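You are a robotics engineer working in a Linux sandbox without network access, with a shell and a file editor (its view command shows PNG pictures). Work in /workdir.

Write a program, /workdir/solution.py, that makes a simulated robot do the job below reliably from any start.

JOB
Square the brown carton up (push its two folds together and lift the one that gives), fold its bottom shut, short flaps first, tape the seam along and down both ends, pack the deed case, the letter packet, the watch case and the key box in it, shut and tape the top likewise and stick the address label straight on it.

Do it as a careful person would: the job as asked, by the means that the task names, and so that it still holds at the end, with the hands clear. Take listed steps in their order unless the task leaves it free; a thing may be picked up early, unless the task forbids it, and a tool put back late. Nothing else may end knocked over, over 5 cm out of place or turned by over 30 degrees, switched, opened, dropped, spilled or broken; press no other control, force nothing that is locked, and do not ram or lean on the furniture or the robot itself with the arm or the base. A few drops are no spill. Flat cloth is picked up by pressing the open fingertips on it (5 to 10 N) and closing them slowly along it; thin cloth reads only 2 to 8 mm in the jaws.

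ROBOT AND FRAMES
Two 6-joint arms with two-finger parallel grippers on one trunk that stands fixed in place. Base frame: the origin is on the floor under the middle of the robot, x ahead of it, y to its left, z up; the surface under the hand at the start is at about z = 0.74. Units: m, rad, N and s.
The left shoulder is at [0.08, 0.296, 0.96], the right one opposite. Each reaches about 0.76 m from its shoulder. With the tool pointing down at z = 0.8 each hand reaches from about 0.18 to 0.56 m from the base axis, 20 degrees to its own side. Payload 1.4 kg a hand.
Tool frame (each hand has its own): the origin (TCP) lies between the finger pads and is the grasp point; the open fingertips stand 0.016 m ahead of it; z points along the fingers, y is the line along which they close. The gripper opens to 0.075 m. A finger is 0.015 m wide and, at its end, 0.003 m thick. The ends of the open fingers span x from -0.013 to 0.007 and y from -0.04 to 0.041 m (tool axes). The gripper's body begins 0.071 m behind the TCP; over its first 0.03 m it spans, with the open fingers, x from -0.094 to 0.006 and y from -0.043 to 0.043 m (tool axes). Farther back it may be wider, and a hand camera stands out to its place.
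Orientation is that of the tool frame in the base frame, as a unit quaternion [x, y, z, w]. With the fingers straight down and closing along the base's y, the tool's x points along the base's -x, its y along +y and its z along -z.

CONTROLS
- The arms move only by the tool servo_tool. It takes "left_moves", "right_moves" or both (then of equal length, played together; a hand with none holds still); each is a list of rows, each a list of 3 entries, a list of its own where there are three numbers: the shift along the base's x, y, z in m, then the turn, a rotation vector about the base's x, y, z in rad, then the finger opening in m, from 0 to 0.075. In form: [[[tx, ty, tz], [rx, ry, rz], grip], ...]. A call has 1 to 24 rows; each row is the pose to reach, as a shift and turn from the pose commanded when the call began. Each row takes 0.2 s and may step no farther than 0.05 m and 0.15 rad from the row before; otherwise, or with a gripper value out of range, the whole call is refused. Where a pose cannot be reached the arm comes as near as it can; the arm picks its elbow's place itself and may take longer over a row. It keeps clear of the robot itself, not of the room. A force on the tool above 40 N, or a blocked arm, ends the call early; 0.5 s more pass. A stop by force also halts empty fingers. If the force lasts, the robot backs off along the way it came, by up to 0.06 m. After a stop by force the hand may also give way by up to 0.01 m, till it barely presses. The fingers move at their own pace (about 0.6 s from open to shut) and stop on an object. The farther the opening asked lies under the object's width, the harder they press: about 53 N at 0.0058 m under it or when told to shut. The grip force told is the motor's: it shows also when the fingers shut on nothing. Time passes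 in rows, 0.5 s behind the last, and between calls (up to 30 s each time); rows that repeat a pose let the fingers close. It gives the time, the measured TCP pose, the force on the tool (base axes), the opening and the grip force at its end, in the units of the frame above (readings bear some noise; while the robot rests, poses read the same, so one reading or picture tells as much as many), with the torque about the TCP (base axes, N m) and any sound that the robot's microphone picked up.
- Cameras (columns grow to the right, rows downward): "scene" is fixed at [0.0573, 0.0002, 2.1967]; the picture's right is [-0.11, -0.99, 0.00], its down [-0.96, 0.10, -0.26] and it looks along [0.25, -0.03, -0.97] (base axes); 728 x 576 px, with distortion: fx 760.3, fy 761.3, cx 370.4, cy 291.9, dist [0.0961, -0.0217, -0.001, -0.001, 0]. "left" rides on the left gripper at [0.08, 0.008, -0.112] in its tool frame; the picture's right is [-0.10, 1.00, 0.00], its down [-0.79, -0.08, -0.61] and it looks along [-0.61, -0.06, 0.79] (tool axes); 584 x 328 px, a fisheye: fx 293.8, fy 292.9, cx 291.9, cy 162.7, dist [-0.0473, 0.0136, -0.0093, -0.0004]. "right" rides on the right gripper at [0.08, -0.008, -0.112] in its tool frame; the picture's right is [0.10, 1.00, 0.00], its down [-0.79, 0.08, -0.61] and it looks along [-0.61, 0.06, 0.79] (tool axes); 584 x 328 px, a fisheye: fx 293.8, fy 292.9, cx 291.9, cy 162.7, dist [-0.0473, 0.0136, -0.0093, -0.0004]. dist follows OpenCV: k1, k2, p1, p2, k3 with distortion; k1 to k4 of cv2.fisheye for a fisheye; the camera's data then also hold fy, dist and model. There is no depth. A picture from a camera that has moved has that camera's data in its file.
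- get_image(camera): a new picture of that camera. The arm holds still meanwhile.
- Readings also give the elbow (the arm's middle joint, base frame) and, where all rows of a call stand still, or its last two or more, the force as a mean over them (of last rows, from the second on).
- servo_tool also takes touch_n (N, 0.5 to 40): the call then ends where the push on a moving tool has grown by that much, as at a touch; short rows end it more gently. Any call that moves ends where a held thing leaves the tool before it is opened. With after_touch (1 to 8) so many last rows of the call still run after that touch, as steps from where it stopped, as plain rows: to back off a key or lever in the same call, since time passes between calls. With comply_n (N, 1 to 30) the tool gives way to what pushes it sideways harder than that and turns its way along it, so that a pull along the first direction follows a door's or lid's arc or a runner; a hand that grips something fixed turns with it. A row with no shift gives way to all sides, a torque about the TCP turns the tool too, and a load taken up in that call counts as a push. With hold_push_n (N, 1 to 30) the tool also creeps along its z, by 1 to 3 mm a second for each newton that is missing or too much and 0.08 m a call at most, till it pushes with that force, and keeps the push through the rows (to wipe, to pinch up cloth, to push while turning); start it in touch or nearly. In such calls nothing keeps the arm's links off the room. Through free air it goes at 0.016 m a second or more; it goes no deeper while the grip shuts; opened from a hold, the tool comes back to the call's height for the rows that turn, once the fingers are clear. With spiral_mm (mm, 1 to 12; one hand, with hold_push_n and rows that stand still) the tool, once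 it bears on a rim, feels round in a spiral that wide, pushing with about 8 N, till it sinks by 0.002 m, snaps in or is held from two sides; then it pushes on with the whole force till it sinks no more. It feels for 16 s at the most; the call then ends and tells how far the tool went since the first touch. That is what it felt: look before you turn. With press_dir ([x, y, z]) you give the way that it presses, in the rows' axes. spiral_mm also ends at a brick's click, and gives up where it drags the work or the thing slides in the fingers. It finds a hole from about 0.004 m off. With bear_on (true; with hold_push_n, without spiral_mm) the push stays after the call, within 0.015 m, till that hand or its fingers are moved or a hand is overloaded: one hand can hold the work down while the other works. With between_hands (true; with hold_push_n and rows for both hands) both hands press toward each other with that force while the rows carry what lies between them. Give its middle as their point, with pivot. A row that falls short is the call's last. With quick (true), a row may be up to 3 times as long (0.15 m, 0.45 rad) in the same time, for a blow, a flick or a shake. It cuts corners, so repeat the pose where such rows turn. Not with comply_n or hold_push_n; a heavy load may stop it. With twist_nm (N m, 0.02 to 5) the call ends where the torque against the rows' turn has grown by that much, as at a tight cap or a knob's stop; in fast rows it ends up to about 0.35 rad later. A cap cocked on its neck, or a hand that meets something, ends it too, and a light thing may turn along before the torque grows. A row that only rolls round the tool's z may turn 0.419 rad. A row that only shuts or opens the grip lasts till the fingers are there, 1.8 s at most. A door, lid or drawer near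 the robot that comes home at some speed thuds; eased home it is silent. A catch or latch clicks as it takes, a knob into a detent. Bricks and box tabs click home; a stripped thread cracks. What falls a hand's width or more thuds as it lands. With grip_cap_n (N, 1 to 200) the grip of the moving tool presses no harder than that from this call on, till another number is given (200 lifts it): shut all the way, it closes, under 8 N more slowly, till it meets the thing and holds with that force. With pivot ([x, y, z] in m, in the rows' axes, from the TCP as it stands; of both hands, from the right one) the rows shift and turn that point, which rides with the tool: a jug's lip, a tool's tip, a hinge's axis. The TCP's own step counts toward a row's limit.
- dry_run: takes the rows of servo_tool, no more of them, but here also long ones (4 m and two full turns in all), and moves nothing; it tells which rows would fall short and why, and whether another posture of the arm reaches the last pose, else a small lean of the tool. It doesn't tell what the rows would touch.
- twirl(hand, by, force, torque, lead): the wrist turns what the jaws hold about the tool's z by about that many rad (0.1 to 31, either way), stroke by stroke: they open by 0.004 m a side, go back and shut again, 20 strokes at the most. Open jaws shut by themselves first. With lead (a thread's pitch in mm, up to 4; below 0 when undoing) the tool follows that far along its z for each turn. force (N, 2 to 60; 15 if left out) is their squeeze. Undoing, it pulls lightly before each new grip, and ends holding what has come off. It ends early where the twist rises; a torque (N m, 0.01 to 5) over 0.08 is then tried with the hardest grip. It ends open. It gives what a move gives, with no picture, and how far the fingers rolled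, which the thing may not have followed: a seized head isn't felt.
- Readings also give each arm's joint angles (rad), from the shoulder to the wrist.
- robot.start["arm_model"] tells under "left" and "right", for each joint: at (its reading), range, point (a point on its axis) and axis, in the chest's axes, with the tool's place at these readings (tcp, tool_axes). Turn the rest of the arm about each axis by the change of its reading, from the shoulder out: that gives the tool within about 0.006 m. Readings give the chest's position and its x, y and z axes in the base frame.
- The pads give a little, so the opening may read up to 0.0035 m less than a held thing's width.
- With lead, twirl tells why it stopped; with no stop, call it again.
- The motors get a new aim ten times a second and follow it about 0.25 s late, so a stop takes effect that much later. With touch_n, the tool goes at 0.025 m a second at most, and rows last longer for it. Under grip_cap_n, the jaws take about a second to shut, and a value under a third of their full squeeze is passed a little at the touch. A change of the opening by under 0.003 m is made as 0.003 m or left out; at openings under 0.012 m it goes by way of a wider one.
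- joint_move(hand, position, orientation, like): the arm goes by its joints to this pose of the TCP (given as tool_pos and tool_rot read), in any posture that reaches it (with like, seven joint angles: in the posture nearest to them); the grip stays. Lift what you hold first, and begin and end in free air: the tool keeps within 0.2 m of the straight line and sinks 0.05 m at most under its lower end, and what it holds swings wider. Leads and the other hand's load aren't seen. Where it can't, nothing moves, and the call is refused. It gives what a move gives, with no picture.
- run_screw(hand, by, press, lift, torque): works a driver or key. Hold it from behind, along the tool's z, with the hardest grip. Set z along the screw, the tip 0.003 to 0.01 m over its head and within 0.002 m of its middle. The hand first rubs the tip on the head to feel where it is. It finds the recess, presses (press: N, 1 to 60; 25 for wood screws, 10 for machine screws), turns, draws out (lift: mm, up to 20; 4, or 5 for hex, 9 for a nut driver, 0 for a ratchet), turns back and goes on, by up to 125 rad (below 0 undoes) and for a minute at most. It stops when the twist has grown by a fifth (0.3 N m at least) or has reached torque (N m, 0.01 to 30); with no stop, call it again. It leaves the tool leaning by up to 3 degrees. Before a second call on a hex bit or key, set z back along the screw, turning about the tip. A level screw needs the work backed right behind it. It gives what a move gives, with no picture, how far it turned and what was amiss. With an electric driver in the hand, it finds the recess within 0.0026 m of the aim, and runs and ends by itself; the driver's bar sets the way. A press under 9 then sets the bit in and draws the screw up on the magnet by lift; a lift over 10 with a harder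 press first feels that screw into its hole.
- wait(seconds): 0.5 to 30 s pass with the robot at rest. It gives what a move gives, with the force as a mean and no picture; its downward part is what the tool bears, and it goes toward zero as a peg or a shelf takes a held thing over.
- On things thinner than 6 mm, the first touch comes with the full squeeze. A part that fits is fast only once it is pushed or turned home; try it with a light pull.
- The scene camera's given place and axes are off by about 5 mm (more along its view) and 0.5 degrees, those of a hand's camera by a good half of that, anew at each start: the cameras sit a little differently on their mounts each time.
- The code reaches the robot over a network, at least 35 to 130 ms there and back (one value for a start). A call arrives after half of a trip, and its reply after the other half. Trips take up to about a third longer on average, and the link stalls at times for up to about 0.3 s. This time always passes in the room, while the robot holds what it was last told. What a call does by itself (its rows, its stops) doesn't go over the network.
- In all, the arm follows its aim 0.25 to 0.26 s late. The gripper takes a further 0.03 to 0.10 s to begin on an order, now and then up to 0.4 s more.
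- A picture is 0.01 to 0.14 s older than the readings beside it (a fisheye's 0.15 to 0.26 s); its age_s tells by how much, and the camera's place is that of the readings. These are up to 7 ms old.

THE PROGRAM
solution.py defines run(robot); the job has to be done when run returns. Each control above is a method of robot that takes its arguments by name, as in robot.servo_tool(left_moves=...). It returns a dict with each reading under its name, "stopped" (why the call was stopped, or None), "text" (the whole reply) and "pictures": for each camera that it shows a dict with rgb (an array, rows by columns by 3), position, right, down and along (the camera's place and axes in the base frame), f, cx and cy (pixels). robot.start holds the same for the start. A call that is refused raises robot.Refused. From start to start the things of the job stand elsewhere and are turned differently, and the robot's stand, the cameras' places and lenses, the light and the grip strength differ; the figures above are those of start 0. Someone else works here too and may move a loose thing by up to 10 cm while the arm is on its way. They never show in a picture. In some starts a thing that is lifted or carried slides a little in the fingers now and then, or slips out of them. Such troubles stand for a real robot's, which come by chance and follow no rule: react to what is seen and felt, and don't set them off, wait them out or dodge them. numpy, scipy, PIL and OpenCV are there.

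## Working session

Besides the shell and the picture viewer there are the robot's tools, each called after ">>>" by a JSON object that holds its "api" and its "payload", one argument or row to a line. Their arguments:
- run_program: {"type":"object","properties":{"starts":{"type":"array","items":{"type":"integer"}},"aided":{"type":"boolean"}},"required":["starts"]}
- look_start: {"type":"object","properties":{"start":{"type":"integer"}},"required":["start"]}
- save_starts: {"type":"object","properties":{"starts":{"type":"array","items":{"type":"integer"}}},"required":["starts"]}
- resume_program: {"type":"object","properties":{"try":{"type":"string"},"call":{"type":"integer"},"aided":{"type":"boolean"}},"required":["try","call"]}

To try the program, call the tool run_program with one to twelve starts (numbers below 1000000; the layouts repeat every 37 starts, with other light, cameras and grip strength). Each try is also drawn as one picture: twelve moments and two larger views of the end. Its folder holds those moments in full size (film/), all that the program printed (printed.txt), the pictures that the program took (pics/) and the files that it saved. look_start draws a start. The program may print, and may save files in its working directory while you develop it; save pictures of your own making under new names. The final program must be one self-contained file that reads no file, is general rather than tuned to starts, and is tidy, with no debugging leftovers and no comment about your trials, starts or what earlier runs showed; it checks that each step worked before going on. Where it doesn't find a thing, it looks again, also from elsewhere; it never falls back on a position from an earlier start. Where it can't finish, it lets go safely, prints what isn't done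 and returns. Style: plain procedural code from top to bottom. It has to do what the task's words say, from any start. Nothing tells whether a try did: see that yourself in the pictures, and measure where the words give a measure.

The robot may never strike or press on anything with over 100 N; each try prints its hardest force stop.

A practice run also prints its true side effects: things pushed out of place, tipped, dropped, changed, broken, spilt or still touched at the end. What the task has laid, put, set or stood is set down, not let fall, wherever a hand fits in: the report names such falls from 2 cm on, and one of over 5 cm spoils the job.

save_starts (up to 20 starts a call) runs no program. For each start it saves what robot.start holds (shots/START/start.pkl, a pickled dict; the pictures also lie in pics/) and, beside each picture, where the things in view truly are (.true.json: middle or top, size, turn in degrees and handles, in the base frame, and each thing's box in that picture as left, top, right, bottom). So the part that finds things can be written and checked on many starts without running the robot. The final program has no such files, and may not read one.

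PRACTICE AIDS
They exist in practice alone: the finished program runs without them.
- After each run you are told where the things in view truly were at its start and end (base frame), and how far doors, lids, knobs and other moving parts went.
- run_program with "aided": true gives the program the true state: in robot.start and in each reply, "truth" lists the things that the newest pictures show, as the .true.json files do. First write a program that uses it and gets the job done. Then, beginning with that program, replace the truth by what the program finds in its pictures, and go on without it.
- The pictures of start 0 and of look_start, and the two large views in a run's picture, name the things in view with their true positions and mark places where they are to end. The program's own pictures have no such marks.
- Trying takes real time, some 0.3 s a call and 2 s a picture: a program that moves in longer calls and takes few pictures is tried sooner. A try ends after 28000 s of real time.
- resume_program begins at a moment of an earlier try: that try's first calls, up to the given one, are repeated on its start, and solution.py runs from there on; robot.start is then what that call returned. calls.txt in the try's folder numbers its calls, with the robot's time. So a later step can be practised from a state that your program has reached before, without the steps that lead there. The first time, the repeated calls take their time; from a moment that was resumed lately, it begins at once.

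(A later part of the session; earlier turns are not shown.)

View /workdir/v/a.png

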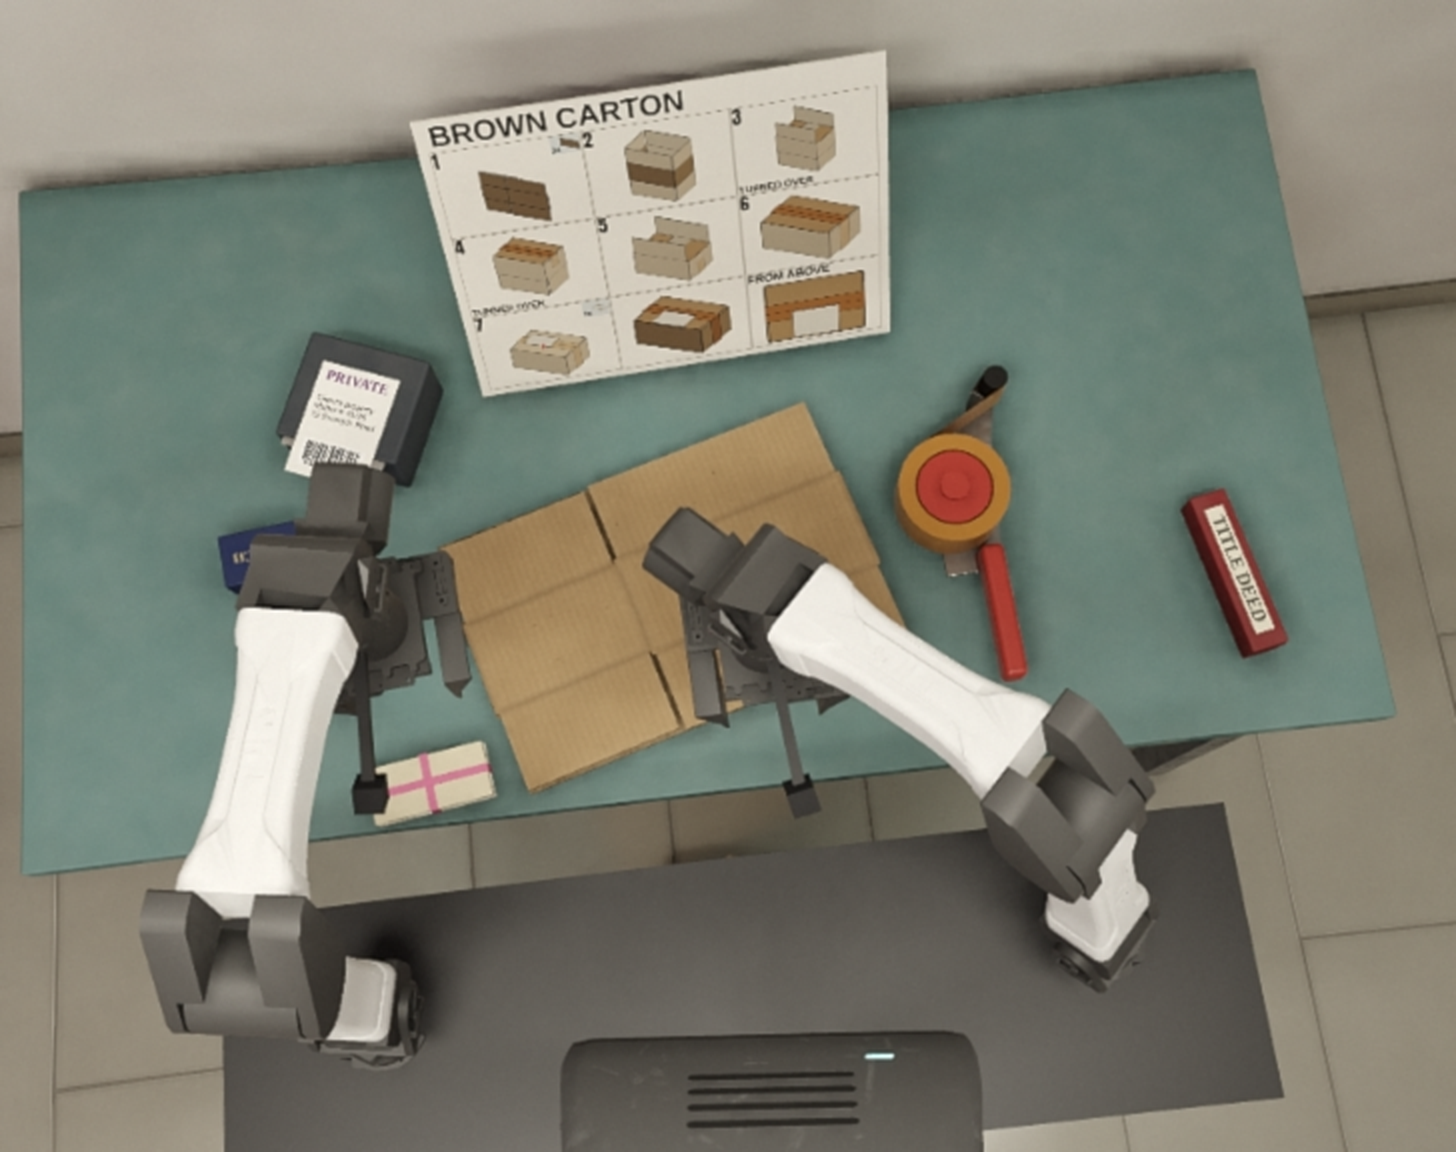

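View /workdir/v/b.png

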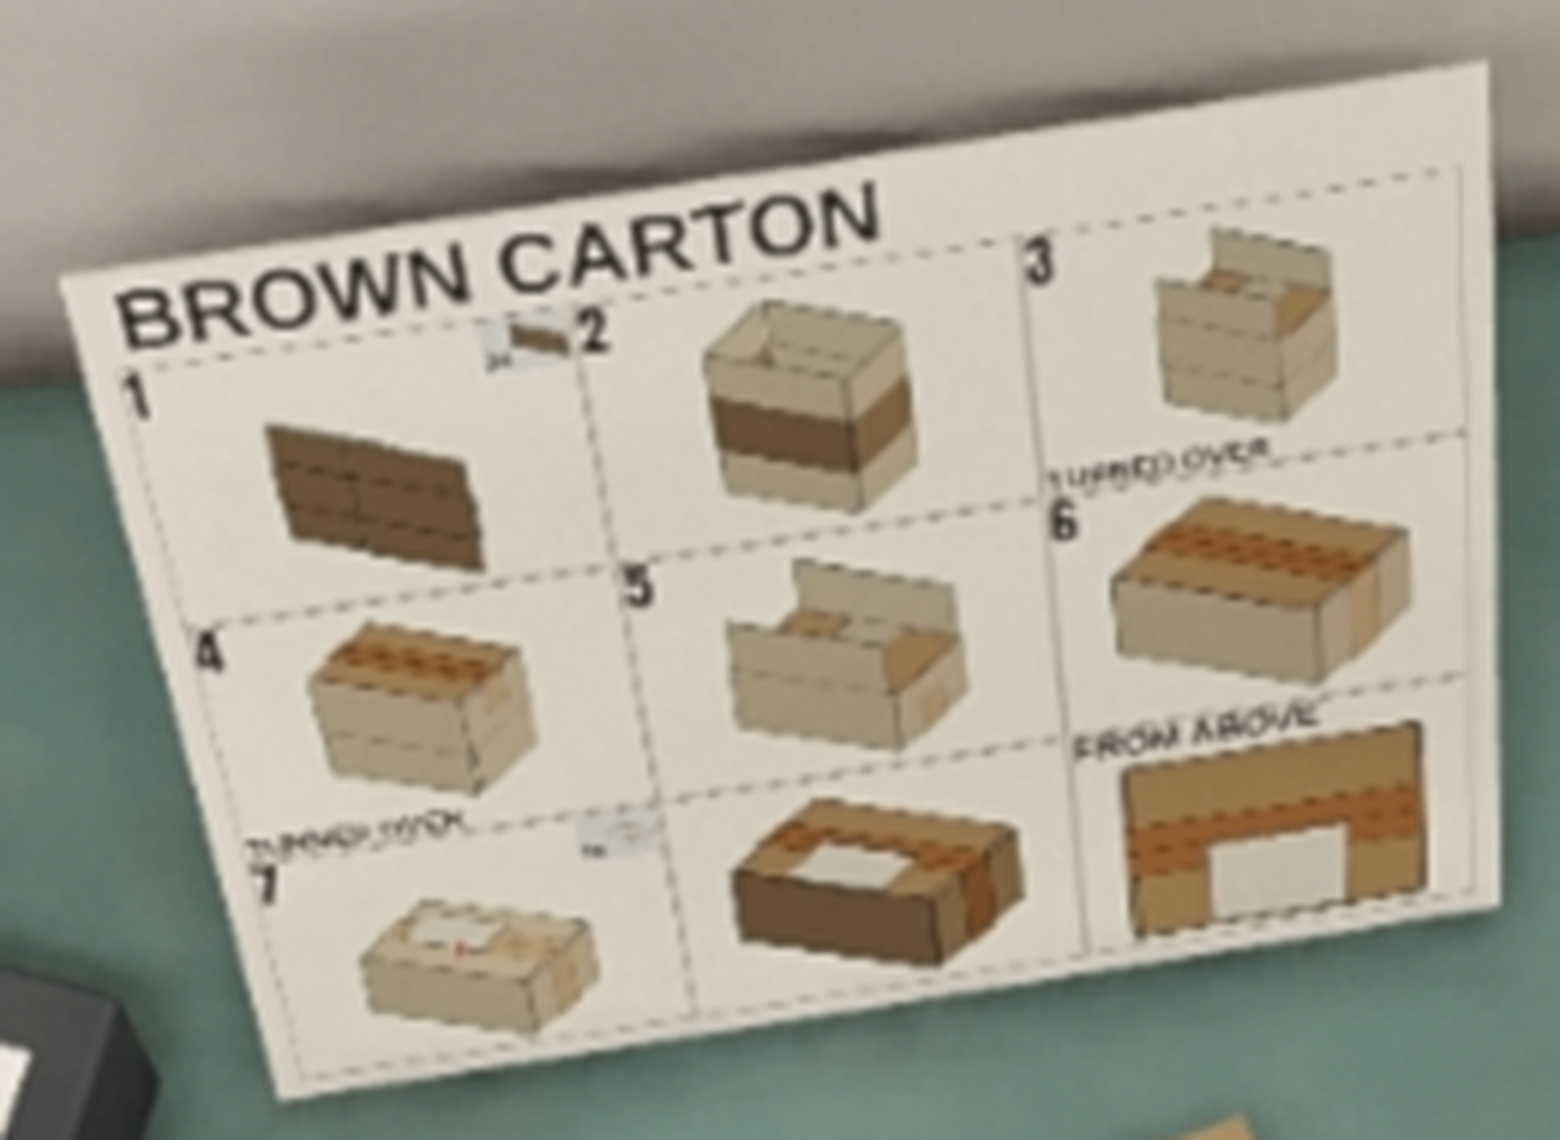

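```bash
cd /workdir; python3 - <<'E'
from PIL import Image
ims=[Image.open(f'shots/{s}/pics/000_scene.png') for s in [1,2,3,7,9,12,22,23,27]]
W=Image.new('RGB',(728*3,480*3))
for i,im in enumerate(ims): W.paste(im.crop((0,0,728,480)),((i%3)*728,(i//3)*480))
W.save('v/a.png')
import json
for s in [3,12]:
    T={}
    for c in ['scene','left','right']:
        for t in json.load(open(f'/workdir/shots/{s}/pics/000_{c}.true.json'))['things']:
            T[t['name']]=t
    for n,t in T.items(): 
        t.pop('box',None); print(t)
    print()
E
```

```text
{'name': 'brown carton', 'centre': [0.475, 0.04, 0.742], 'size': [0.24, 0.101, 0.004], 'yaw': -90.0, 'tilt': 0, 'foot_top_z': [0.74, 0.743]}
{'name': 'deed case', 'centre': [0.533, -0.534, 0.758], 'size': [0.16, 0.036, 0.036], 'yaw': 45.0, 'tilt': 0, 'foot_top_z': [0.74, 0.776]}
{'name': 'brown carton inside', 'top': [0.43, 0.04, 0.823], 'size': [0.228, 0.148], 'yaw': -90.0}
{'name': 'letter packet', 'centre': [0.381, 0.304, 0.752], 'size': [0.112, 0.054, 0.024], 'yaw': -106.0, 'tilt': 0, 'foot_top_z': [0.74, 0.764]}
{'name': 'watch case', 'centre': [0.468, 0.435, 0.756], 'size': [0.075, 0.052, 0.032], 'yaw': 66.0, 'tilt': 0, 'foot_top_z': [0.74, 0.772]}
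{'name': 'key box', 'centre': [0.654, 0.092, 0.753], 'size': [0.07, 0.045, 0.026], 'yaw': -161.0, 'tilt': 0, 'foot_top_z': [0.74, 0.766]}
{'name': 'address label', 'centre': [0.59, 0.28, 0.815], 'size': [0.076, 0.114, 0.0], 'yaw': -90.0, 'tilt': 0, 'foot_top_z': [0.814, 0.816]}
{'name': 'brown carton left bottom flap', 'centre': [0.388, 0.08, 0.748], 'handles': [[0.355, 0.054, 0.749]], 'moves': 'turns', 'axis': [0.0, -1.0, 0.03], 'pivot': [0.428, 0.08, 0.748], 'now': 0.0, 'shut_open': [90.0, 0.0]}
{'name': 'brown carton back bottom flap', 'centre': [0.384, -0.12, 0.751], 'handles': [[0.351, -0.159, 0.751]], 'moves': 'turns', 'axis': [0.0, -1.0, 0.0], 'pivot': [0.424, -0.12, 0.751], 'now': 0.0, 'shut_open': [90.0, 0.0]}
{'name': 'brown carton front bottom flap', 'centre': [0.384, 0.04, 0.742], 'handles': [[0.351, 0.079, 0.742]], 'moves': 'turns', 'axis': [0.0, 1.0, 0.0], 'pivot': [0.424, 0.04, 0.742], 'now': 0.0, 'shut_open': [90.0, 0.0]}
{'name': 'brown carton left wall', 'centre': [0.475, 0.08, 0.748], 'moves': 'turns', 'axis': [-1.0, 0.0, 0.0], 'pivot': [0.475, 0.0, 0.749], 'now': 2.0, 'shut_open': [90.0, 0.0]}
{'name': 'brown carton back wall', 'centre': [0.475, -0.12, 0.751], 'moves': 'turns', 'axis': [-1.0, 0.0, 0.0], 'pivot': [0.475, -0.24, 0.749], 'now': 178.0, 'shut_open': [90.0, 0.0]}
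{'name': 'brown carton left top flap', 'centre': [0.562, 0.08, 0.748], 'handles': [[0.595, 0.08, 0.748]], 'moves': 'turns', 'axis': [0.0, 1.0, -0.03], 'pivot': [0.522, 0.08, 0.748], 'now': 0.0, 'shut_open': [90.0, 0.0]}
{'name': 'label feeder', 'centre': [0.616, 0.28, 0.777], 'size': [0.12, 0.118, 0.075], 'yaw': -90.0, 'tilt': 0, 'foot_top_z': [0.74, 0.815]}
{'name': 'brown carton front top flap', 'centre': [0.566, 0.04, 0.742], 'handles': [[0.599, 0.04, 0.742]], 'moves': 'turns', 'axis': [0.0, -1.0, 0.0], 'pivot': [0.526, 0.04, 0.742], 'now': 0.0, 'shut_open': [90.0, 0.0]}
{'name': 'brown carton back top flap', 'centre': [0.566, -0.12, 0.751], 'handles': [[0.599, -0.12, 0.751]], 'moves': 'turns', 'axis': [0.0, 1.0, 0.0], 'pivot': [0.526, -0.12, 0.751], 'now': 0.0, 'shut_open': [90.0, 0.0]}

{'name': 'brown carton', 'centre': [0.425, -0.01, 0.742], 'size': [0.24, 0.101, 0.004], 'yaw': -90.0, 'tilt': 0, 'foot_top_z': [0.74, 0.743]}
{'name': 'deed case', 'centre': [0.502, -0.57, 0.758], 'size': [0.16, 0.036, 0.036], 'yaw': -42.0, 'tilt': 0, 'foot_top_z': [0.74, 0.776]}
{'name': 'brown carton inside', 'top': [0.38, -0.01, 0.823], 'size': [0.228, 0.148], 'yaw': -90.0}
{'name': 'letter packet', 'centre': [0.397, 0.23, 0.752], 'size': [0.112, 0.054, 0.024], 'yaw': 8.0, 'tilt': 0, 'foot_top_z': [0.74, 0.764]}
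{'name': 'watch case', 'centre': [0.303, 0.349, 0.756], 'size': [0.075, 0.052, 0.032], 'yaw': 110.0, 'tilt': 0, 'foot_top_z': [0.74, 0.772]}
{'name': 'key box', 'centre': [0.492, 0.371, 0.753], 'size': [0.07, 0.045, 0.026], 'yaw': 4.0, 'tilt': 0, 'foot_top_z': [0.74, 0.766]}
{'name': 'address label', 'centre': [0.54, 0.23, 0.815], 'size': [0.076, 0.114, 0.0], 'yaw': -90.0, 'tilt': 0, 'foot_top_z': [0.814, 0.816]}
{'name': 'brown carton back bottom flap', 'centre': [0.334, -0.17, 0.751], 'handles': [[0.301, -0.209, 0.751]], 'moves': 'turns', 'axis': [0.0, -1.0, 0.0], 'pivot': [0.374, -0.17, 0.751], 'now': 0.0, 'shut_open': [90.0, 0.0]}
{'name': 'brown carton front bottom flap', 'centre': [0.334, -0.01, 0.742], 'handles': [[0.301, 0.029, 0.742]], 'moves': 'turns', 'axis': [0.0, 1.0, 0.0], 'pivot': [0.374, -0.01, 0.742], 'now': 0.0, 'shut_open': [90.0, 0.0]}
{'name': 'brown carton back wall', 'centre': [0.425, -0.17, 0.751], 'moves': 'turns', 'axis': [-1.0, 0.0, 0.0], 'pivot': [0.425, -0.29, 0.749], 'now': 178.0, 'shut_open': [90.0, 0.0]}
{'name': 'brown carton left bottom flap', 'centre': [0.338, 0.03, 0.748], 'handles': [[0.305, 0.004, 0.749]], 'moves': 'turns', 'axis': [0.0, -1.0, 0.03], 'pivot': [0.378, 0.03, 0.748], 'now': 0.0, 'shut_open': [90.0, 0.0]}
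{'name': 'brown carton left wall', 'centre': [0.425, 0.03, 0.748], 'moves': 'turns', 'axis': [-1.0, 0.0, 0.0], 'pivot': [0.425, -0.05, 0.749], 'now': 2.0, 'shut_open': [90.0, 0.0]}
{'name': 'brown carton back top flap', 'centre': [0.516, -0.17, 0.751], 'handles': [[0.549, -0.17, 0.751]], 'moves': 'turns', 'axis': [0.0, 1.0, 0.0], 'pivot': [0.476, -0.17, 0.751], 'now': 0.0, 'shut_open': [90.0, 0.0]}
{'name': 'brown carton front top flap', 'centre': [0.516, -0.01, 0.742], 'handles': [[0.549, -0.01, 0.742]], 'moves': 'turns', 'axis': [0.0, -1.0, 0.0], 'pivot': [0.476, -0.01, 0.742], 'now': 0.0, 'shut_open': [90.0, 0.0]}
{'name': 'brown carton left top flap', 'centre': [0.512, 0.03, 0.748], 'handles': [[0.545, 0.03, 0.748]], 'moves': 'turns', 'axis': [0.0, 1.0, -0.03], 'pivot': [0.472, 0.03, 0.748], 'now': 0.0, 'shut_open': [90.0, 0.0]}
{'name': 'red tape gun', 'centre': [0.454, -0.398, 0.769], 'size': [0.307, 0.125, 0.058], 'yaw': 5.0, 'tilt': 0, 'foot_top_z': [0.74, 0.798], 'handles': [[0.362, -0.423, 0.769]]}
```

View /workdir/v/a.png

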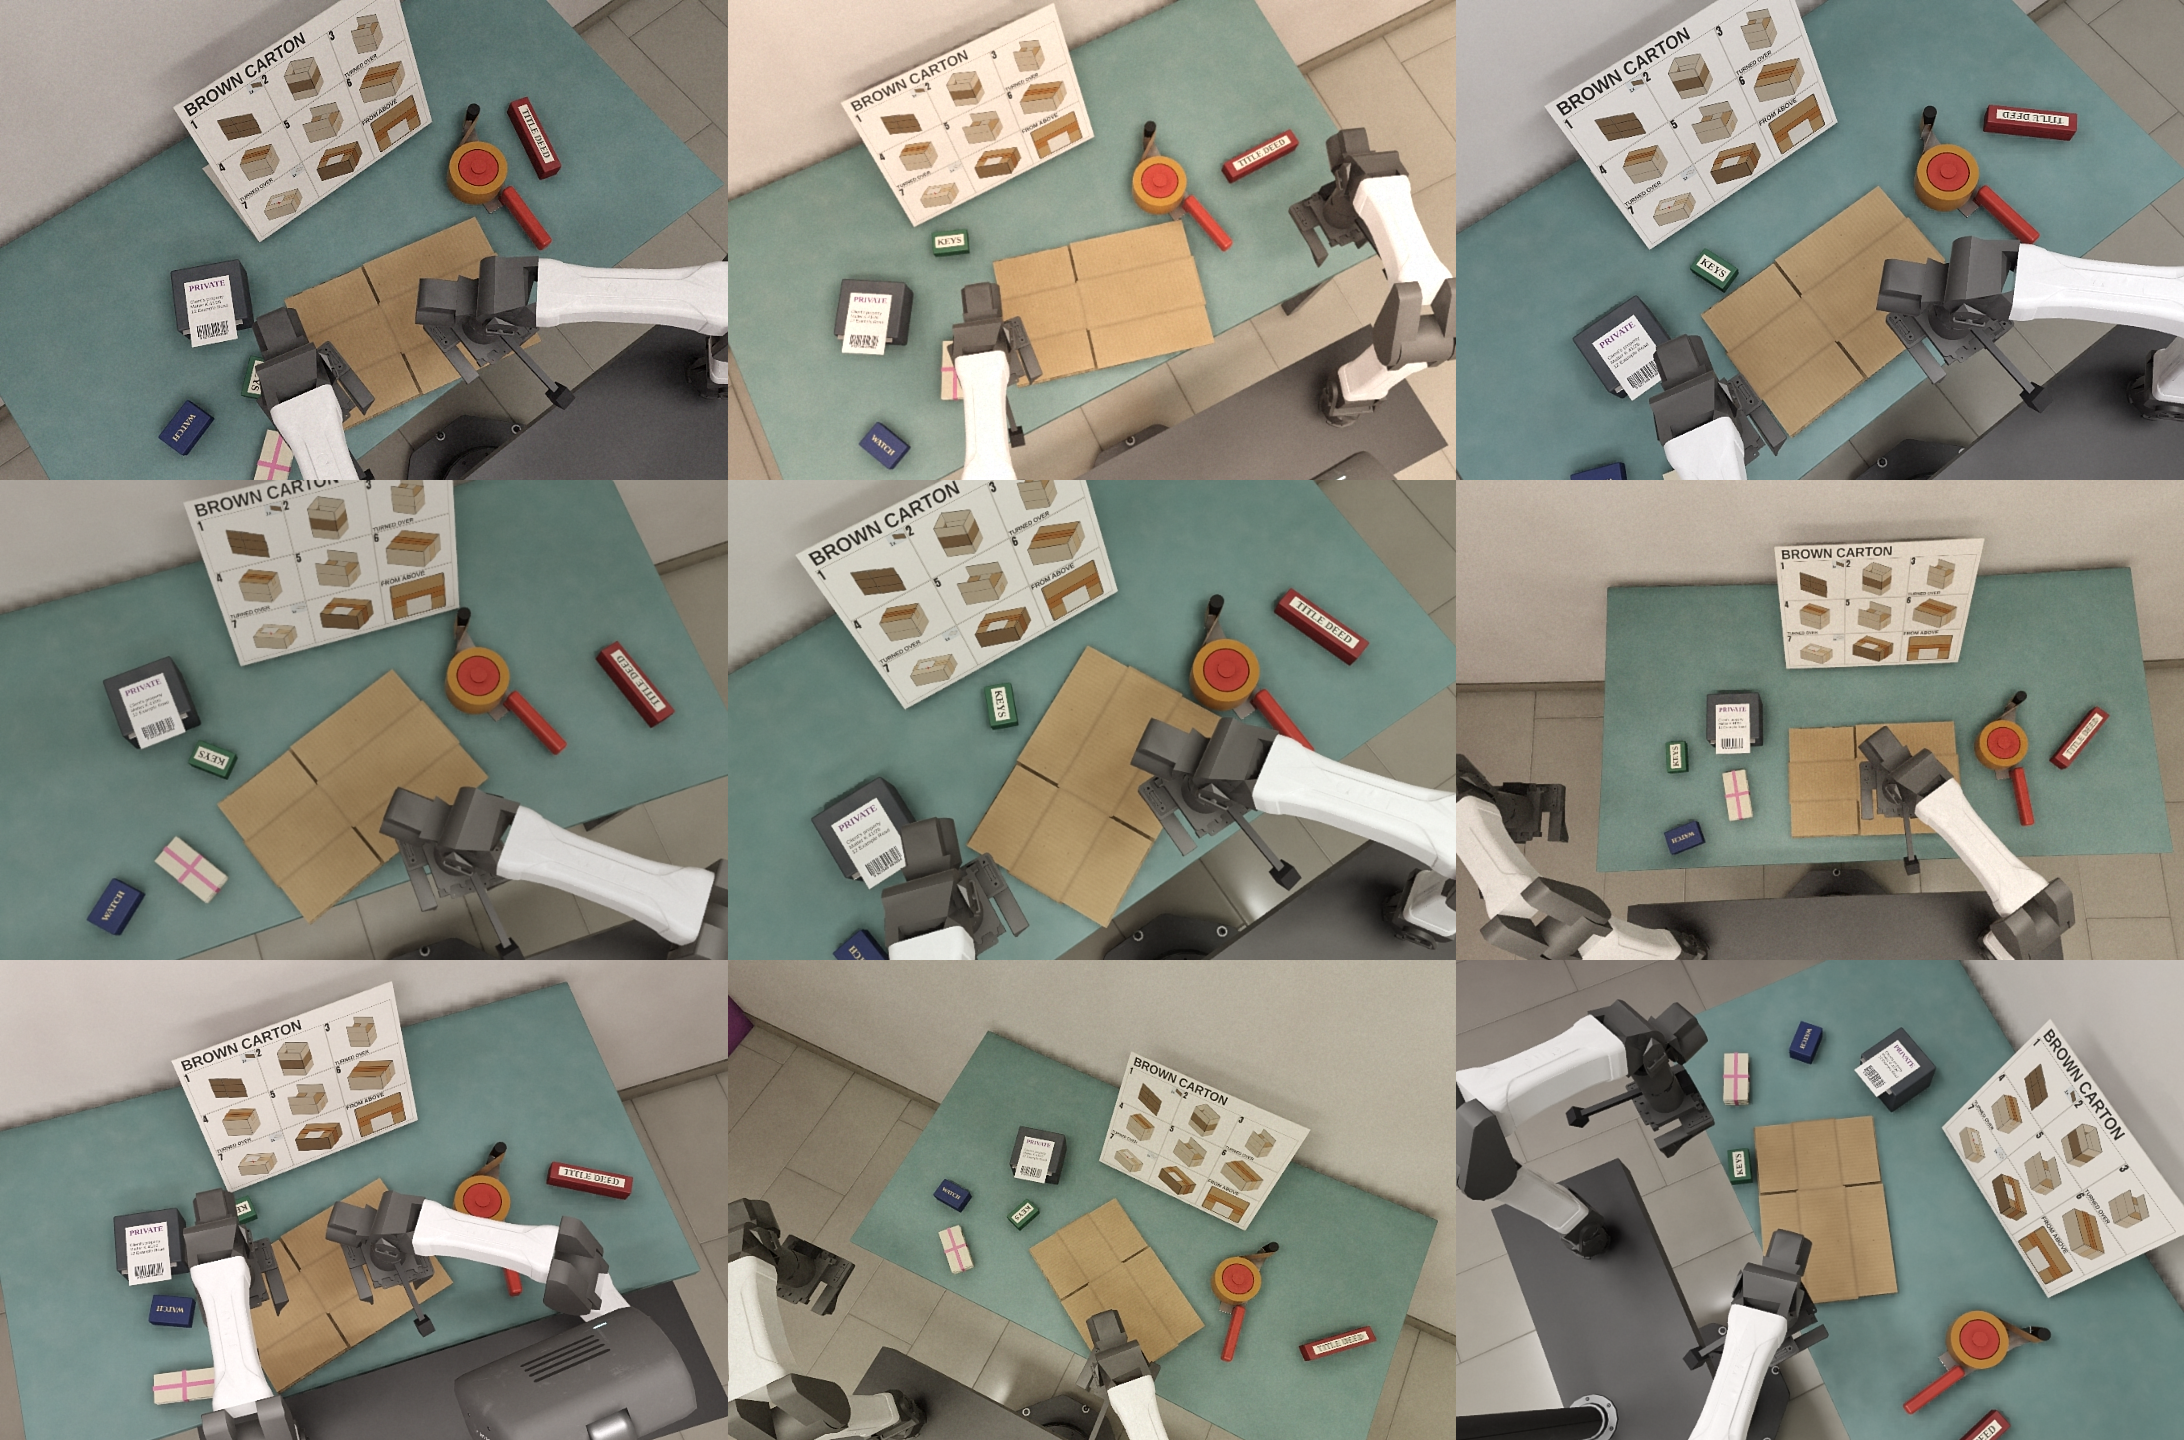

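```bash
cd /workdir; cat > solution.py <<'E'
import numpy as np, time, os
from scipy.spatial.transform import Rotation as Rot
def run(robot):
    print(os.getcwd(), os.listdir('.'), [m for m in dir(robot) if not m.startswith('_')])
    t=time.time()
    r=robot.servo_tool(right_moves=[[[0.0,-0.04*i,0.0],[0,0,0],0.075] for i in range(1,10)], left_moves=[[[0.0,0.02*i,0.0],[0,0,0],0.075] for i in range(1,10)])
    print(time.time()-t); print(r['text']); print(r.keys(), r['pictures'].keys())
    t=time.time()
    r=robot.get_image(camera='scene'); print(time.time()-t); print(r['text']); print(r.keys())
    t=time.time()
    r=robot.get_image(camera='right'); print(time.time()-t)
    t=time.time()
    r=robot.dry_run(right_moves=[[[0.5,0,0],[0,0,0],0.075]]); print(time.time()-t); print(r['text'], r.keys())
    t=time.time()
    r=robot.servo_tool(right_moves=[[[0.025*i,0.01*i,-0.01*i],[0,0,0],0.075] for i in range(1,9)])
    print(time.time()-t); print(r['text'])
    r=robot.get_image(camera='right')
    t=time.time()
    r=robot.wait(seconds=10); print(time.time()-t); print(r['text'])
    print(r.get('truth'))
    r=robot.servo_tool(left_moves=[[[0.0,0.0,-0.02*i],[0,0,0],0.0] for i in range(1,15)],touch_n=8)
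    print(time.time()-t); print(r['text'], r['stopped'])
    r=robot.servo_tool(left_moves=[[[0.0,0.0,0.0],[0,0,0],0.0] for i in range(1,3)])
    print(time.time()-t); print(r['text'], r['stopped'])
    r=robot.servo_tool(left_moves=[[[0.0,0.0,0.02*i],[0,0,0],0.0] for i in range(1,6)])
    print(time.time()-t); print(r['text'], r['stopped'])
    r=robot.get_image(camera='left')
E
```

```text
(no output)
```

>>> {"api": "run_program", "payload": {
  "starts": [3],
  "aided": true
}}

```text
start 3: the program ran to its end; ended at 27 s after 11 calls; force stops 0; side effects: none; picture: runs/003_start3/film.png
truly, at the start (base frame, m): brown carton middle [0.475, 0.04, 0.742], turned -90.0 degrees; deed case middle [0.533, -0.534, 0.758], turned 45.0 degrees; brown carton inside top [0.43, 0.04, 0.823], turned -90.0 degrees; letter packet middle [0.381, 0.304, 0.752], turned -106.0 degrees; watch case middle [0.468, 0.435, 0.756], turned 66.0 degrees; key box middle [0.654, 0.092, 0.753], turned -161.0 degrees; address label middle [0.59, 0.28, 0.815], turned -90.0 degrees; brown carton left bottom flap middle [0.388, 0.08, 0.748], turned to 0.0 degrees (shut 90.0, open 0.0); brown carton back bottom flap middle [0.384, -0.12, 0.751], turned to 0.0 degrees (shut 90.0, open 0.0); brown carton front bottom flap middle [0.384, 0.04, 0.742], turned to 0.0 degrees (shut 90.0, open 0.0); brown carton left wall middle [0.475, 0.08, 0.748], turned to 2.0 degrees (shut 90.0, open 0.0); brown carton back wall middle [0.475, -0.12, 0.751], turned to 178.0 degrees (shut 90.0, open 0.0); brown carton left top flap middle [0.562, 0.08, 0.748], turned to 0.0 degrees (shut 90.0, open 0.0); label feeder middle [0.616, 0.28, 0.777], turned -90.0 degrees; brown carton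 front top flap middle [0.566, 0.04, 0.742], turned to 0.0 degrees (shut 90.0, open 0.0); brown carton back top flap middle [0.566, -0.12, 0.751], turned to 0.0 degrees (shut 90.0, open 0.0)
truly, at the end (base frame, m): brown carton middle [0.475, 0.04, 0.742], turned -90.0 degrees; deed case middle [0.533, -0.534, 0.758], turned 45.0 degrees; brown carton inside top [0.43, 0.04, 0.823], turned -90.0 degrees; letter packet middle [0.381, 0.304, 0.752], turned -106.0 degrees; watch case middle [0.468, 0.435, 0.756], turned 66.0 degrees; key box middle [0.654, 0.092, 0.753], turned -161.0 degrees; address label middle [0.59, 0.28, 0.815], turned -90.0 degrees; red tape gun middle [0.504, -0.348, 0.769], turned 5.0 degrees; brown carton right wall middle [0.475, -0.16, 0.745], turned to 2.0 degrees (shut 90.0, open 0.0); brown carton right bottom flap middle [0.388, -0.16, 0.745], turned to -0.0 degrees (shut 90.0, open 0.0); brown carton right top flap middle [0.562, -0.16, 0.745], turned to -0.0 degrees (shut 90.0, open 0.0); brown carton back wall middle [0.475, -0.12, 0.751], turned to 178.0 degrees (shut 90.0, open 0.0); brown carton back bottom flap middle [0.384, -0.12, 0.751], turned to 0.0 degrees (shut 90.0, open 0.0); brown carton back top flap middle [0.566, -0.12, 0.751], turned to 0.0 degrees (shut 90.0, open 0.0); label feeder middle [0.616, 0.28, 0.777], turned -90.0 degrees; brown carton left bottom flap middle [0.388, 0.08, 0.748], turned to 0.0 degrees (shut 90.0, open 0.0)
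truly, parts that move: brown carton left bottom flap turns from 90 (shut) to 0 (open) degrees: 0 at the start, 0 to 0 on the way, 0 at the end; brown carton back bottom flap turns from 90 (shut) to 0 (open) degrees: 0 at the start, 0 to 0 on the way, 0 at the end; brown carton front bottom flap turns from 90 (shut) to 0 (open) degrees: 0 at the start, 0 to 0 on the way, 0 at the end; brown carton left wall turns from 90 (shut) to 0 (open) degrees: 2 at the start, 2 to 2 on the way, 2 at the end; brown carton back wall turns from 90 (shut) to 0 (open) degrees: 178 at the start, 178 to 178 on the way, 178 at the end; brown carton left top flap turns from 90 (shut) to 0 (open) degrees: 0 at the start, 0 to 0 on the way, 0 at the end; brown carton front top flap turns from 90 (shut) to 0 (open) degrees: 0 at the start, 0 to 0 on the way, 0 at the end; brown carton back top flap turns from 90 (shut) to 0 (open) degrees: 0 at the start, 0 to 0 on the way, 0 at the end
: [0.4656, -0.3562, 0.913]
right_tool_rot: [-0.002, 1.0, -0.002, 0.004]
right_force: [-0.6, -0.4, -0.8]
right_ft_torque: [-0.01, -0.01, -0.01]
right_gripper_width: 0.0749
right_gripper_force: 0.1
right_joint angles: [-0.122, 0.744, 0.0, 1.072, 1.318, 1.573, -0.129]
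right_elbow: [0.2569, -0.324, 1.154]
left joints allow a turn about the tool's z of: [1.745, -2.443]
chest position: [-0.0, 0.0001, 0.9599]
chest axes: [[1.0, 0.0, 0.0], [0.0, 1.0, 0.0], [0.0, 0.0, 1.0]]
stopped in row 11 (left hand): the force on the tool changed by as much as was asked; the commanded pose now lies on the row's line, as far along as the tool got stopped in row 11 (left hand): the force on the tool changed by as much as was asked; the commanded pose now lies on the row's line, as far along as the tool got
16.368107080459595
time_s: 25.2
left_tool_pos: [0.326, 0.4051, 0.7549]
left_tool_rot: [0.001, 1.0, 0.001, 0.004]
left_force: [-0.8, 0.1, 0.8]
left_mean force: [-0.51, -0.12, 0.49]
left_ft_torque: [0.03, 0.04, -0.01]
left_gripper_width: 0.0
left_gripper_force: 40.4
left_joint angles: [-0.328, 0.552, 0.0, 2.107, 0.475, 1.569, -0.33]
left_elbow: [0.2101, 0.3512, 1.185]
right_tool_pos: [0.4656, -0.3562, 0.913]
right_tool_rot: [-0.002, 1.0, -0.002, 0.004]
right_force: [-0.9, 0.3, -0.1]
right_mean force: [-0.23, -0.01, -0.12]
right_ft_torque: [-0.01, 0.02, 0.04]
right_gripper_width: 0.0749
right_gripper_force: 0.1
right_joint angles: [-0.122, 0.744, 0.0, 1.072, 1.318, 1.573, -0.129]
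right_elbow: [0.2569, -0.324, 1.154]
left joints allow a turn about the tool's z of: [1.745, -2.443]
chest position: [-0.0, 0.0001, 0.9599]
chest axes: [[1.0, 0.0, 0.0], [0.0, 1.0, 0.0], [0.0, 0.0, 1.0]] None
17.71516990661621
time_s: 26.8
left_tool_pos: [0.3268, 0.4048, 0.8535]
left_tool_rot: [0.001, 1.0, 0.001, 0.004]
left_force: [0.2, 0.3, -0.4]
left_ft_torque: [0.0, 0.0, 0.01]
left_gripper_width: 0.0
left_gripper_force: 40.6
left_joint angles: [-0.326, 0.318, 0.0, 1.974, 0.841, 1.569, -0.326]
left_elbow: [0.1568, 0.333, 1.211]
right_tool_pos: [0.4656, -0.3562, 0.913]
right_tool_rot: [-0.002, 1.0, -0.002, 0.004]
right_force: [0.5, 0.0, 0.8]
right_ft_torque: [0.04, -0.02, 0.0]
right_gripper_width: 0.0749
right_gripper_force: 0.0
right_joint angles: [-0.122, 0.744, 0.0, 1.072, 1.318, 1.573, -0.129]
right_elbow: [0.2569, -0.324, 1.154]
left joints allow a turn about the tool's z of: [1.745, -2.443]
chest position: [-0.0, 0.0001, 0.9599]
chest axes: [[1.0, 0.0, 0.0], [0.0, 1.0, 0.0], [0.0, 0.0, 1.0]] None
```

```bash
cd /workdir/runs/003_start3; ls -R . | head -60; cat calls.txt; head -c 7000 printed.txt
```

```text
.:
calls.txt
film
film.png
pics
printed.txt
solution.py

./film:
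00_0s.png
01_0s.png
02_2s.png
03_2s.png
04_2s.png
05_15s.png
06_15s.png
07_24s.png
08_24s.png
09_24s.png
10_27s.png
11_27s.png

./pics:
000_left.json
000_left.png
000_right.json
000_right.png
000_scene.json
000_scene.png
002_scene.json
002_scene.png
003_right.json
003_right.png
006_right.json
006_right.png
013_left.json
013_left.png
1 2.4 s servo_tool
2 2.4 s get_image
3 2.5 s get_image
4 2.5 s dry_run
5 4.7 s servo_tool
6 4.7 s get_image
7 15.2 s wait
8 24.3 s servo_tool
9 25.2 s servo_tool
10 26.8 s servo_tool
11 26.8 s get_image
/workdir/runs/003_start3 ['.link', 'solution.py', 'printed.txt', 'pics'] ['Refused', 'start']
2.057743549346924
time_s: 2.4
left_tool_pos: [0.3268, 0.406, 0.9541]
left_tool_rot: [0.001, 1.0, 0.003, 0.005]
left_force: [-1.5, -0.2, -0.4]
left_ft_torque: [0.07, 0.01, 0.0]
left_gripper_width: 0.0749
left_gripper_force: 0.0
left_joint angles: [-0.326, 0.208, 0.0, 1.696, 1.225, 1.574, -0.328]
left_elbow: [0.13, 0.3239, 1.218]
right_tool_pos: [0.2626, -0.4377, 0.9927]
right_tool_rot: [-0.001, 1.0, -0.004, 0.001]
right_force: [-0.8, 1.1, -1.2]
right_ft_torque: [-0.05, -0.01, -0.01]
right_gripper_width: 0.0749
right_gripper_force: 0.1
right_joint angles: [-0.506, 0.035, 0.0, 1.74, 1.363, 1.574, -0.508]
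right_elbow: [0.086, -0.3141, 1.224]
left joints allow a turn about the tool's z of: [1.745, -2.443]
right joints allow a turn about the tool's z of: [2.793, -1.571]
chest position: [-0.0, 0.0001, 0.9599]
chest axes: [[1.0, 0.0, 0.0], [0.0, 1.0, 0.0], [0.0, 0.0, 1.0]]
dict_keys(['stopped', 'text', 'time_s', 'left_tool_pos', 'left_tool_rot', 'left_force', 'left_ft_torque', 'left_gripper_width', 'left_gripper_force', 'left_joint angles', 'left_elbow', 'right_tool_pos', 'right_tool_rot', 'right_force', 'right_ft_torque', 'right_gripper_width', 'right_gripper_force', 'right_joint angles', 'right_elbow', "left joints allow a turn about the tool's z of", "right joints allow a turn about the tool's z of", 'chest position', 'chest axes', 'truth', 'pictures']) dict_keys([])
0.8734457492828369
taken
dict_keys(['stopped', 'text', 'taken', 'truth', 'pictures'])
0.7643251419067383
0.14095640182495117
right hand would fall short: row 1 (row 1: joint 4 at its end (1 is at the shoulder); short by 0.352 m and 0.0 rad; no clear posture reaches the last pose from here) dict_keys(['stopped', 'text', 'right hand would fall short', 'truth', 'pictures'])
1.9151172637939453
time_s: 4.7
left_tool_pos: [0.3265, 0.4064, 0.9542]
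left_tool_rot: [0.0, 1.0, 0.003, 0.005]
left_force: [-0.6, -0.4, -0.7]
left_ft_torque: [0.03, 0.03, 0.02]
left_gripper_width: 0.0749
left_gripper_force: 0.1
left_joint angles: [-0.328, 0.208, 0.0, 1.696, 1.225, 1.574, -0.328]
left_elbow: [0.13, 0.3239, 1.218]
right_tool_pos: [0.4651, -0.3562, 0.9128]
right_tool_rot: [-0.002, 1.0, -0.002, 0.003]
right_force: [-2.6, 0.3, -0.8]
right_ft_torque: [-0.01, -0.02, -0.02]
right_gripper_width: 0.0749
right_gripper_force: 0.1
right_joint angles: [-0.124, 0.744, 0.0, 1.072, 1.319, 1.573, -0.127]
right_elbow: [0.2569, -0.324, 1.154]
right joints allow a turn about the tool's z of: [2.269, -1.92]
chest position: [-0.0, 0.0001, 0.9599]
chest axes: [[1.0, 0.0, 0.0], [0.0, 1.0, 0.0], [0.0, 0.0, 1.0]]
7.6153483390808105
time_s: 15.2
left_tool_pos: [0.3266, 0.4064, 0.9542]
left_tool_rot: [0.0, 1.0, 0.003, 0.005]
left_force: [0.1, -0.6, -0.1]
left_mean force: [-0.42, -0.1, -0.09]
left_ft_torque: [0.08, 0.02, 0.02]
left_gripper_width: 0.0749
left_gripper_force: 0.1
left_joint angles: [-0.328, 0.208, 0.0, 1.696, 1.225, 1.574, -0.328]
left_elbow: [0.13, 0.3239, 1.218]
right_tool_pos: [0.4654, -0.3562, 0.9129]
right_tool_rot: [-0.002, 1.0, -0.002, 0.004]
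right_force: [-1.1, 0.2, -0.8]
right_mean force: [-1.3, 0.14, -0.28]
right_ft_torque: [0.0, 0.01, 0.01]
right_gripper_width: 0.0749
right_gripper_force: 0.1
right_joint angles: [-0.124, 0.744, 0.0, 1.072, 1.319, 1.573, -0.129]
right_elbow: [0.2569, -0.324, 1.154]
chest position: [-0.0, 0.0001, 0.9599]
chest axes: [[1.0, 0.0, 0.0], [0.0, 1.0, 0.0], [0.0, 0.0, 1.0]]
[{'name': 'brown carton', 'centre': [0.475, 0.04, 0.742], 'size': [0.24, 0.101, 0.004], 'yaw': -90.0, 'tilt': 0, 'foot_top_z': [0.74, 0.743]}, {'name': 'deed case', 'centre': [0.533, -0.534, 0.758], 'size': [0.16, 0.036, 0.036], 'yaw': 45.0, 'tilt': 0, 'foot_top_z': [0.74, 0.776]}, {'name': 'brown carton inside', 'top': [0.43, 0.04, 0.823], 'size': [0.228, 0.148], 'yaw': -90.0}, {'name': 'letter packet', 'centre': [0.381, 0.304, 0.752], 'size': [0.112, 0.054, 0.024], 'yaw': -106.0, 'tilt': 0, 'foot_top_z': [0.74, 0.764]}, {'name': 'watch case', 'centre': [0.468, 0.435, 0.756], 'size': [0.075, 0.052, 0.032], 'yaw': 66.0, 'tilt': 0, 'foot_top_z': [0.74, 0.772]}, {'name': 'key box', 'centre': [0.654, 0.092, 0.753], 'size': [0.07, 0.045, 0.026], 'yaw': -161.0, 'tilt': 0, 'foot_top_z': [0.74, 0.766]}, {'name': 'address label', 'centre': [0.59, 0.28, 0.815], 'size': [0.076, 0.114, 0.0], 'yaw': -90.0, 'tilt': 0, 'foot_top_z': [0.814, 0.816]}, {'name': 'red tape gun', 'centre': [0.504, -0.348, 0.769], 'size': [0.307, 0.125, 0.058], 'yaw': 5.0, 'tilt': 0, 'foot_top_z': [0.74, 0.798], 'handles': [[0.412, -0.373, 0.769]]}, {'name': 'brown carton right wall', 'centre': [0.475, -0.16, 0.745], 'moves': 'turns', 'axis': [-1.0, 0.0, 0.0], 'pivot': [0.475, -0.08, 0.743], 'now': 2.0, 'shut_open': [90.0, 0.0]}, {'name': 'brown carton right bottom flap', 'centre': [0.388, -0.16, 0.745], 'handles': [[0.355, -0.134, 0.744]], 'moves':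 'turns', 'axis': [0.0, 1.0, -0.03], 'pivot': [0.428, -0.16, 0.745], 'now': -0.0, 'shut_open': [90.0, 0.0]}, {'name': 'brown carton right top flap', 'centre': [0.562, -0.16, 0.745], 'handles': [[0.595, -0.16, 0.745]], 'moves': 'turns', 'axis': [0.0, -1.0, 0.03], 'pivot': [0.522, -0.16, 0.745], 'now': -0.0, 'shut_open': [90.0, 0.0]}, {'name': 'brown carton back wall', 'centre': [0.475, -0.12, 0.751], 'moves': 'turns', 'axis': [-1.0, 0.0, 0.0], 'pivot': [0.475, -0.24, 0.749], 'now': 178.0, 'shut_open': [90.0, 0.0]}, {'name': 'brown carton back bottom flap', 'centre': [0.384, -0.12, 0.751], 'handles': [[0.351, -0.159, 0.751]], 'moves': 'turns', 'axis': [0.0, -1.0, 0.0], 'pivot': [0.424, -0.12, 0.751], 'now': 0.0, 'shut_open': [90.0, 0.0]}, {'name': 'brown carton back top flap', 'centre': [0.566, -0.12, 0.751], 'handles': [[0.599, -0.12, 0.751]], 'moves': 'turns', 'axis': [0.0, 1.0, 0.0], 'pivot': [0.526, -0.12, 0.751], 'now': 0.0, 'shut_open': [90.0, 0.0]}, {'name': 'label feeder', 'centre': [0.616, 0.28, 0.777], 'size': [0.12, 0.118, 0.075], 'yaw': -90.0, 'tilt': 0, 'foot_top_z': [0.74, 0.815]}, {'name': 'brown carton left bottom flap', 'centre': [0.388, 0.08, 0.748], 'handles': [[0.355, 0.054, 0.749]], 'moves': 'turns', 'axis': [0.0, -1.0, 0.03], 'pivot': [0.428, 0.08, 0.748], 'now': 0.0, 'shut_open': [90.0, 0.0]}]
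15.215830087661743
time_s: 24.3
left_tool_pos: [0.326, 0.4051, 0.7549]
left_tool_rot: [0.001, 1.0, 0.001, 0.004]
left_force: [-0.6, 0.7, 0.3]
left_ft_torque: [0.03, 0.02, 0.0]
left_gripper_width: 0.0
left_gripper_force: 40.6
left_joint angles: [-0.328, 0.552, 0.0, 2.107, 0.475, 1.569, -0.33]
left_elbow: [0.2101, 0.3512, 1.185]
right_tool_pos: [0.4656, -0.3562, 0.913]
right_tool_rot: [-0.002, 1.0, -0.002, 0.004]
right_force: [-0.6, -0.4, -0.8]
right_ft_torque: [-0.01, -0.01, -0.01]
right_gripper_width: 0.0749
right_gripper_force: 0.1
right_joint angles: [-0.122, 0.744, 0.0, 1.072, 1.318, 1.573, -0.129]
right_elbow: [0.2569, -0.324, 1.154]
left joints allow a turn about the tool's z of: [1.745, -2.443]
chest position: [-0.0, 0.000
```

View /workdir/runs/003_start3/film.png

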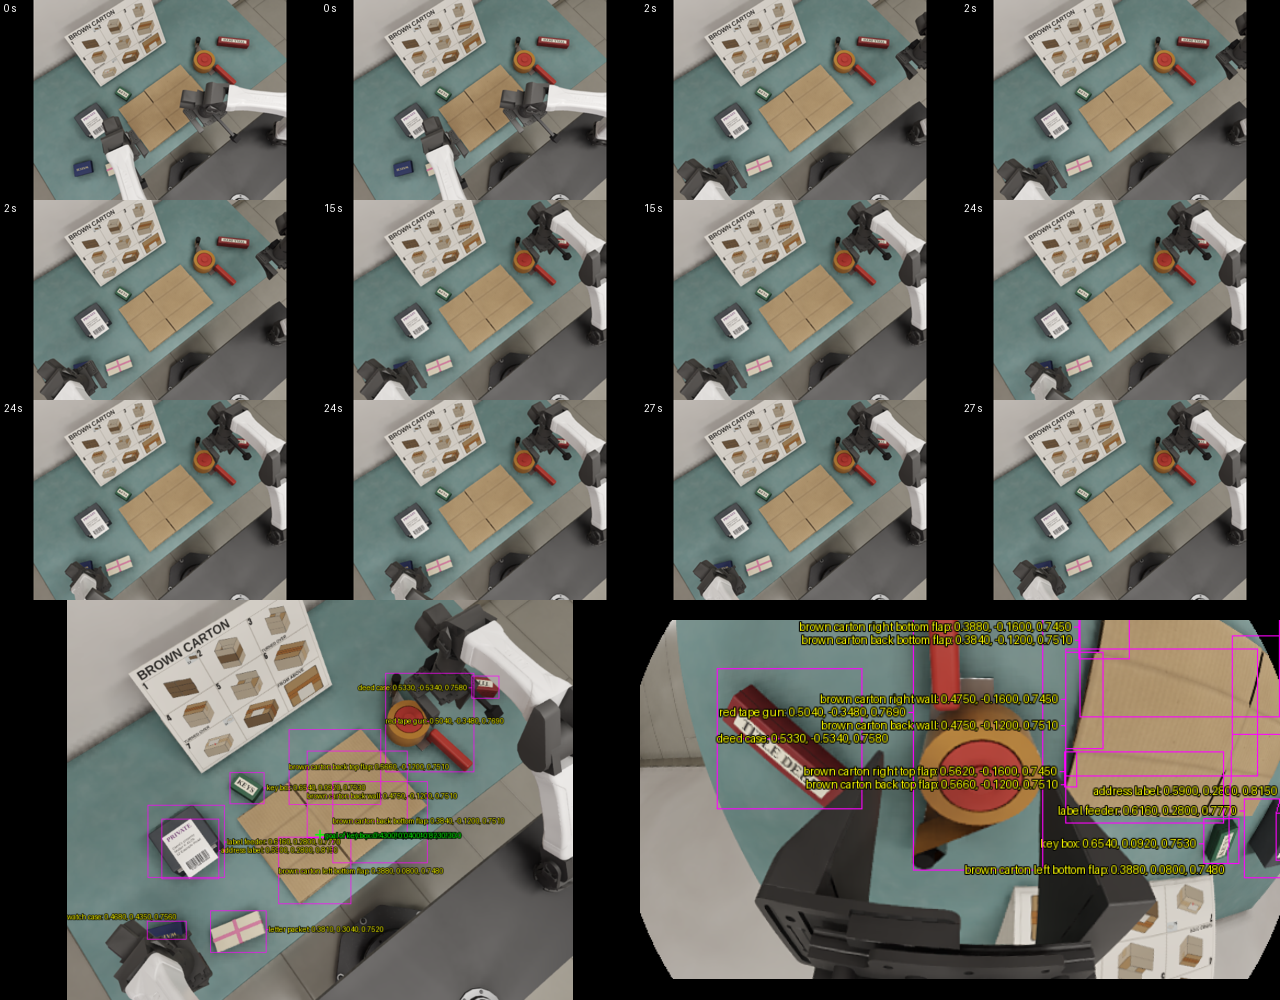

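```bash
cd /workdir; python3 - <<'E'
import pickle, numpy as np
from scipy.spatial.transform import Rotation as Rot
np.set_printoptions(precision=4,suppress=True)
for s in [0,3,23]:
  d=pickle.load(open(f'shots/{s}/start.pkl','rb'))
  for h in ['left','right']:
    m=d['arm_model'][h]
    R=np.eye(3);p=np.zeros(3)
    print(s,h,d['chest position'])
    for i in [0,1,3,4,5,6]:
        a=np.array(m['axis'][i]);a/=np.linalg.norm(a);c=np.array(m['point'][i])
        if s==0: print(i,R@a,R@c+p)
        Ri=Rot.from_rotvec(-a*m['at'][i]).as_matrix()
        p=R@(c-Ri@c)+p;R=R@Ri
    print('tcp',R@m['tcp']+p,(R@np.array(m['tool_axes']).T).ravel())
E
python3 - <<'E'
from PIL import Image
im=Image.open('/workdir/runs/003_start3/pics/006_right.png');im2=Image.open('/workdir/runs/003_start3/pics/013_left.png')
W=Image.new('RGB',(1168,1312));W.paste(im.resize((1168,656),Image.LANCZOS),(0,0));W.paste(im2.resize((1168,656),Image.LANCZOS),(0,656));W.save('/workdir/v/a.png')
E
```

```text
0 left [0.0002, 0.0001, 0.9601]
0 [ 0.  0. -1.] [ 0.06    0.3    -0.0409]
1 [-0.  1.  0.] [0.08 0.3  0.  ]
3 [-0.  1. -0.] [0.08  0.3   0.264]
4 [-0.  1. -0.] [0.0199 0.3    0.5091]
5 [-1. -0. -0.] [-0.0196  0.3001  0.583 ]
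6 [-0.0001  1.     -0.    ] [0.02   0.2647 0.583 ]
tcp [0.064  0.1338 0.583 ] [ 1.     -0.0001  0.0001  0.0001  0.     -1.      0.      1.      0.    ]
0 right [0.0002, 0.0001, 0.9601]
0 [0. 0. 1.] [ 0.06   -0.3    -0.0409]
1 [-0.  1.  0.] [ 0.08   -0.2999  0.    ]
3 [-0.  1. -0.] [ 0.08   -0.2999  0.264 ]
4 [-0.  1.  0.] [ 0.02  -0.3    0.509]
5 [ 1.  0. -0.] [-0.0196 -0.3     0.583 ]
6 [0. 1. 0.] [ 0.02   -0.2647  0.5829]
tcp [ 0.064  -0.1337  0.583 ] [ 1.     -0.0001  0.     -0.0001  0.      1.     -0.0001 -1.      0.    ]
3 left [-0.0, 0.0001, 0.9599]
tcp [0.064  0.1336 0.5829] [ 1.     -0.0001  0.0001  0.0001  0.     -1.      0.0001  1.      0.0001]
3 right [-0.0, 0.0001, 0.9599]
tcp [ 0.064  -0.1336  0.583 ] [ 1.      0.      0.0001 -0.0001  0.      1.      0.     -1.      0.    ]
23 left [-0.0, -0.0, 0.96]
tcp [0.064  0.1336 0.583 ] [ 1.      0.0001 -0.0001 -0.0001 -0.0001 -1.     -0.0002  1.     -0.    ]
23 right [-0.0, -0.0, 0.96]
tcp [ 0.0639 -0.1337  0.583 ] [ 1.      0.0001 -0.0001  0.0001  0.0001  1.      0.0001 -1.      0.    ]
```

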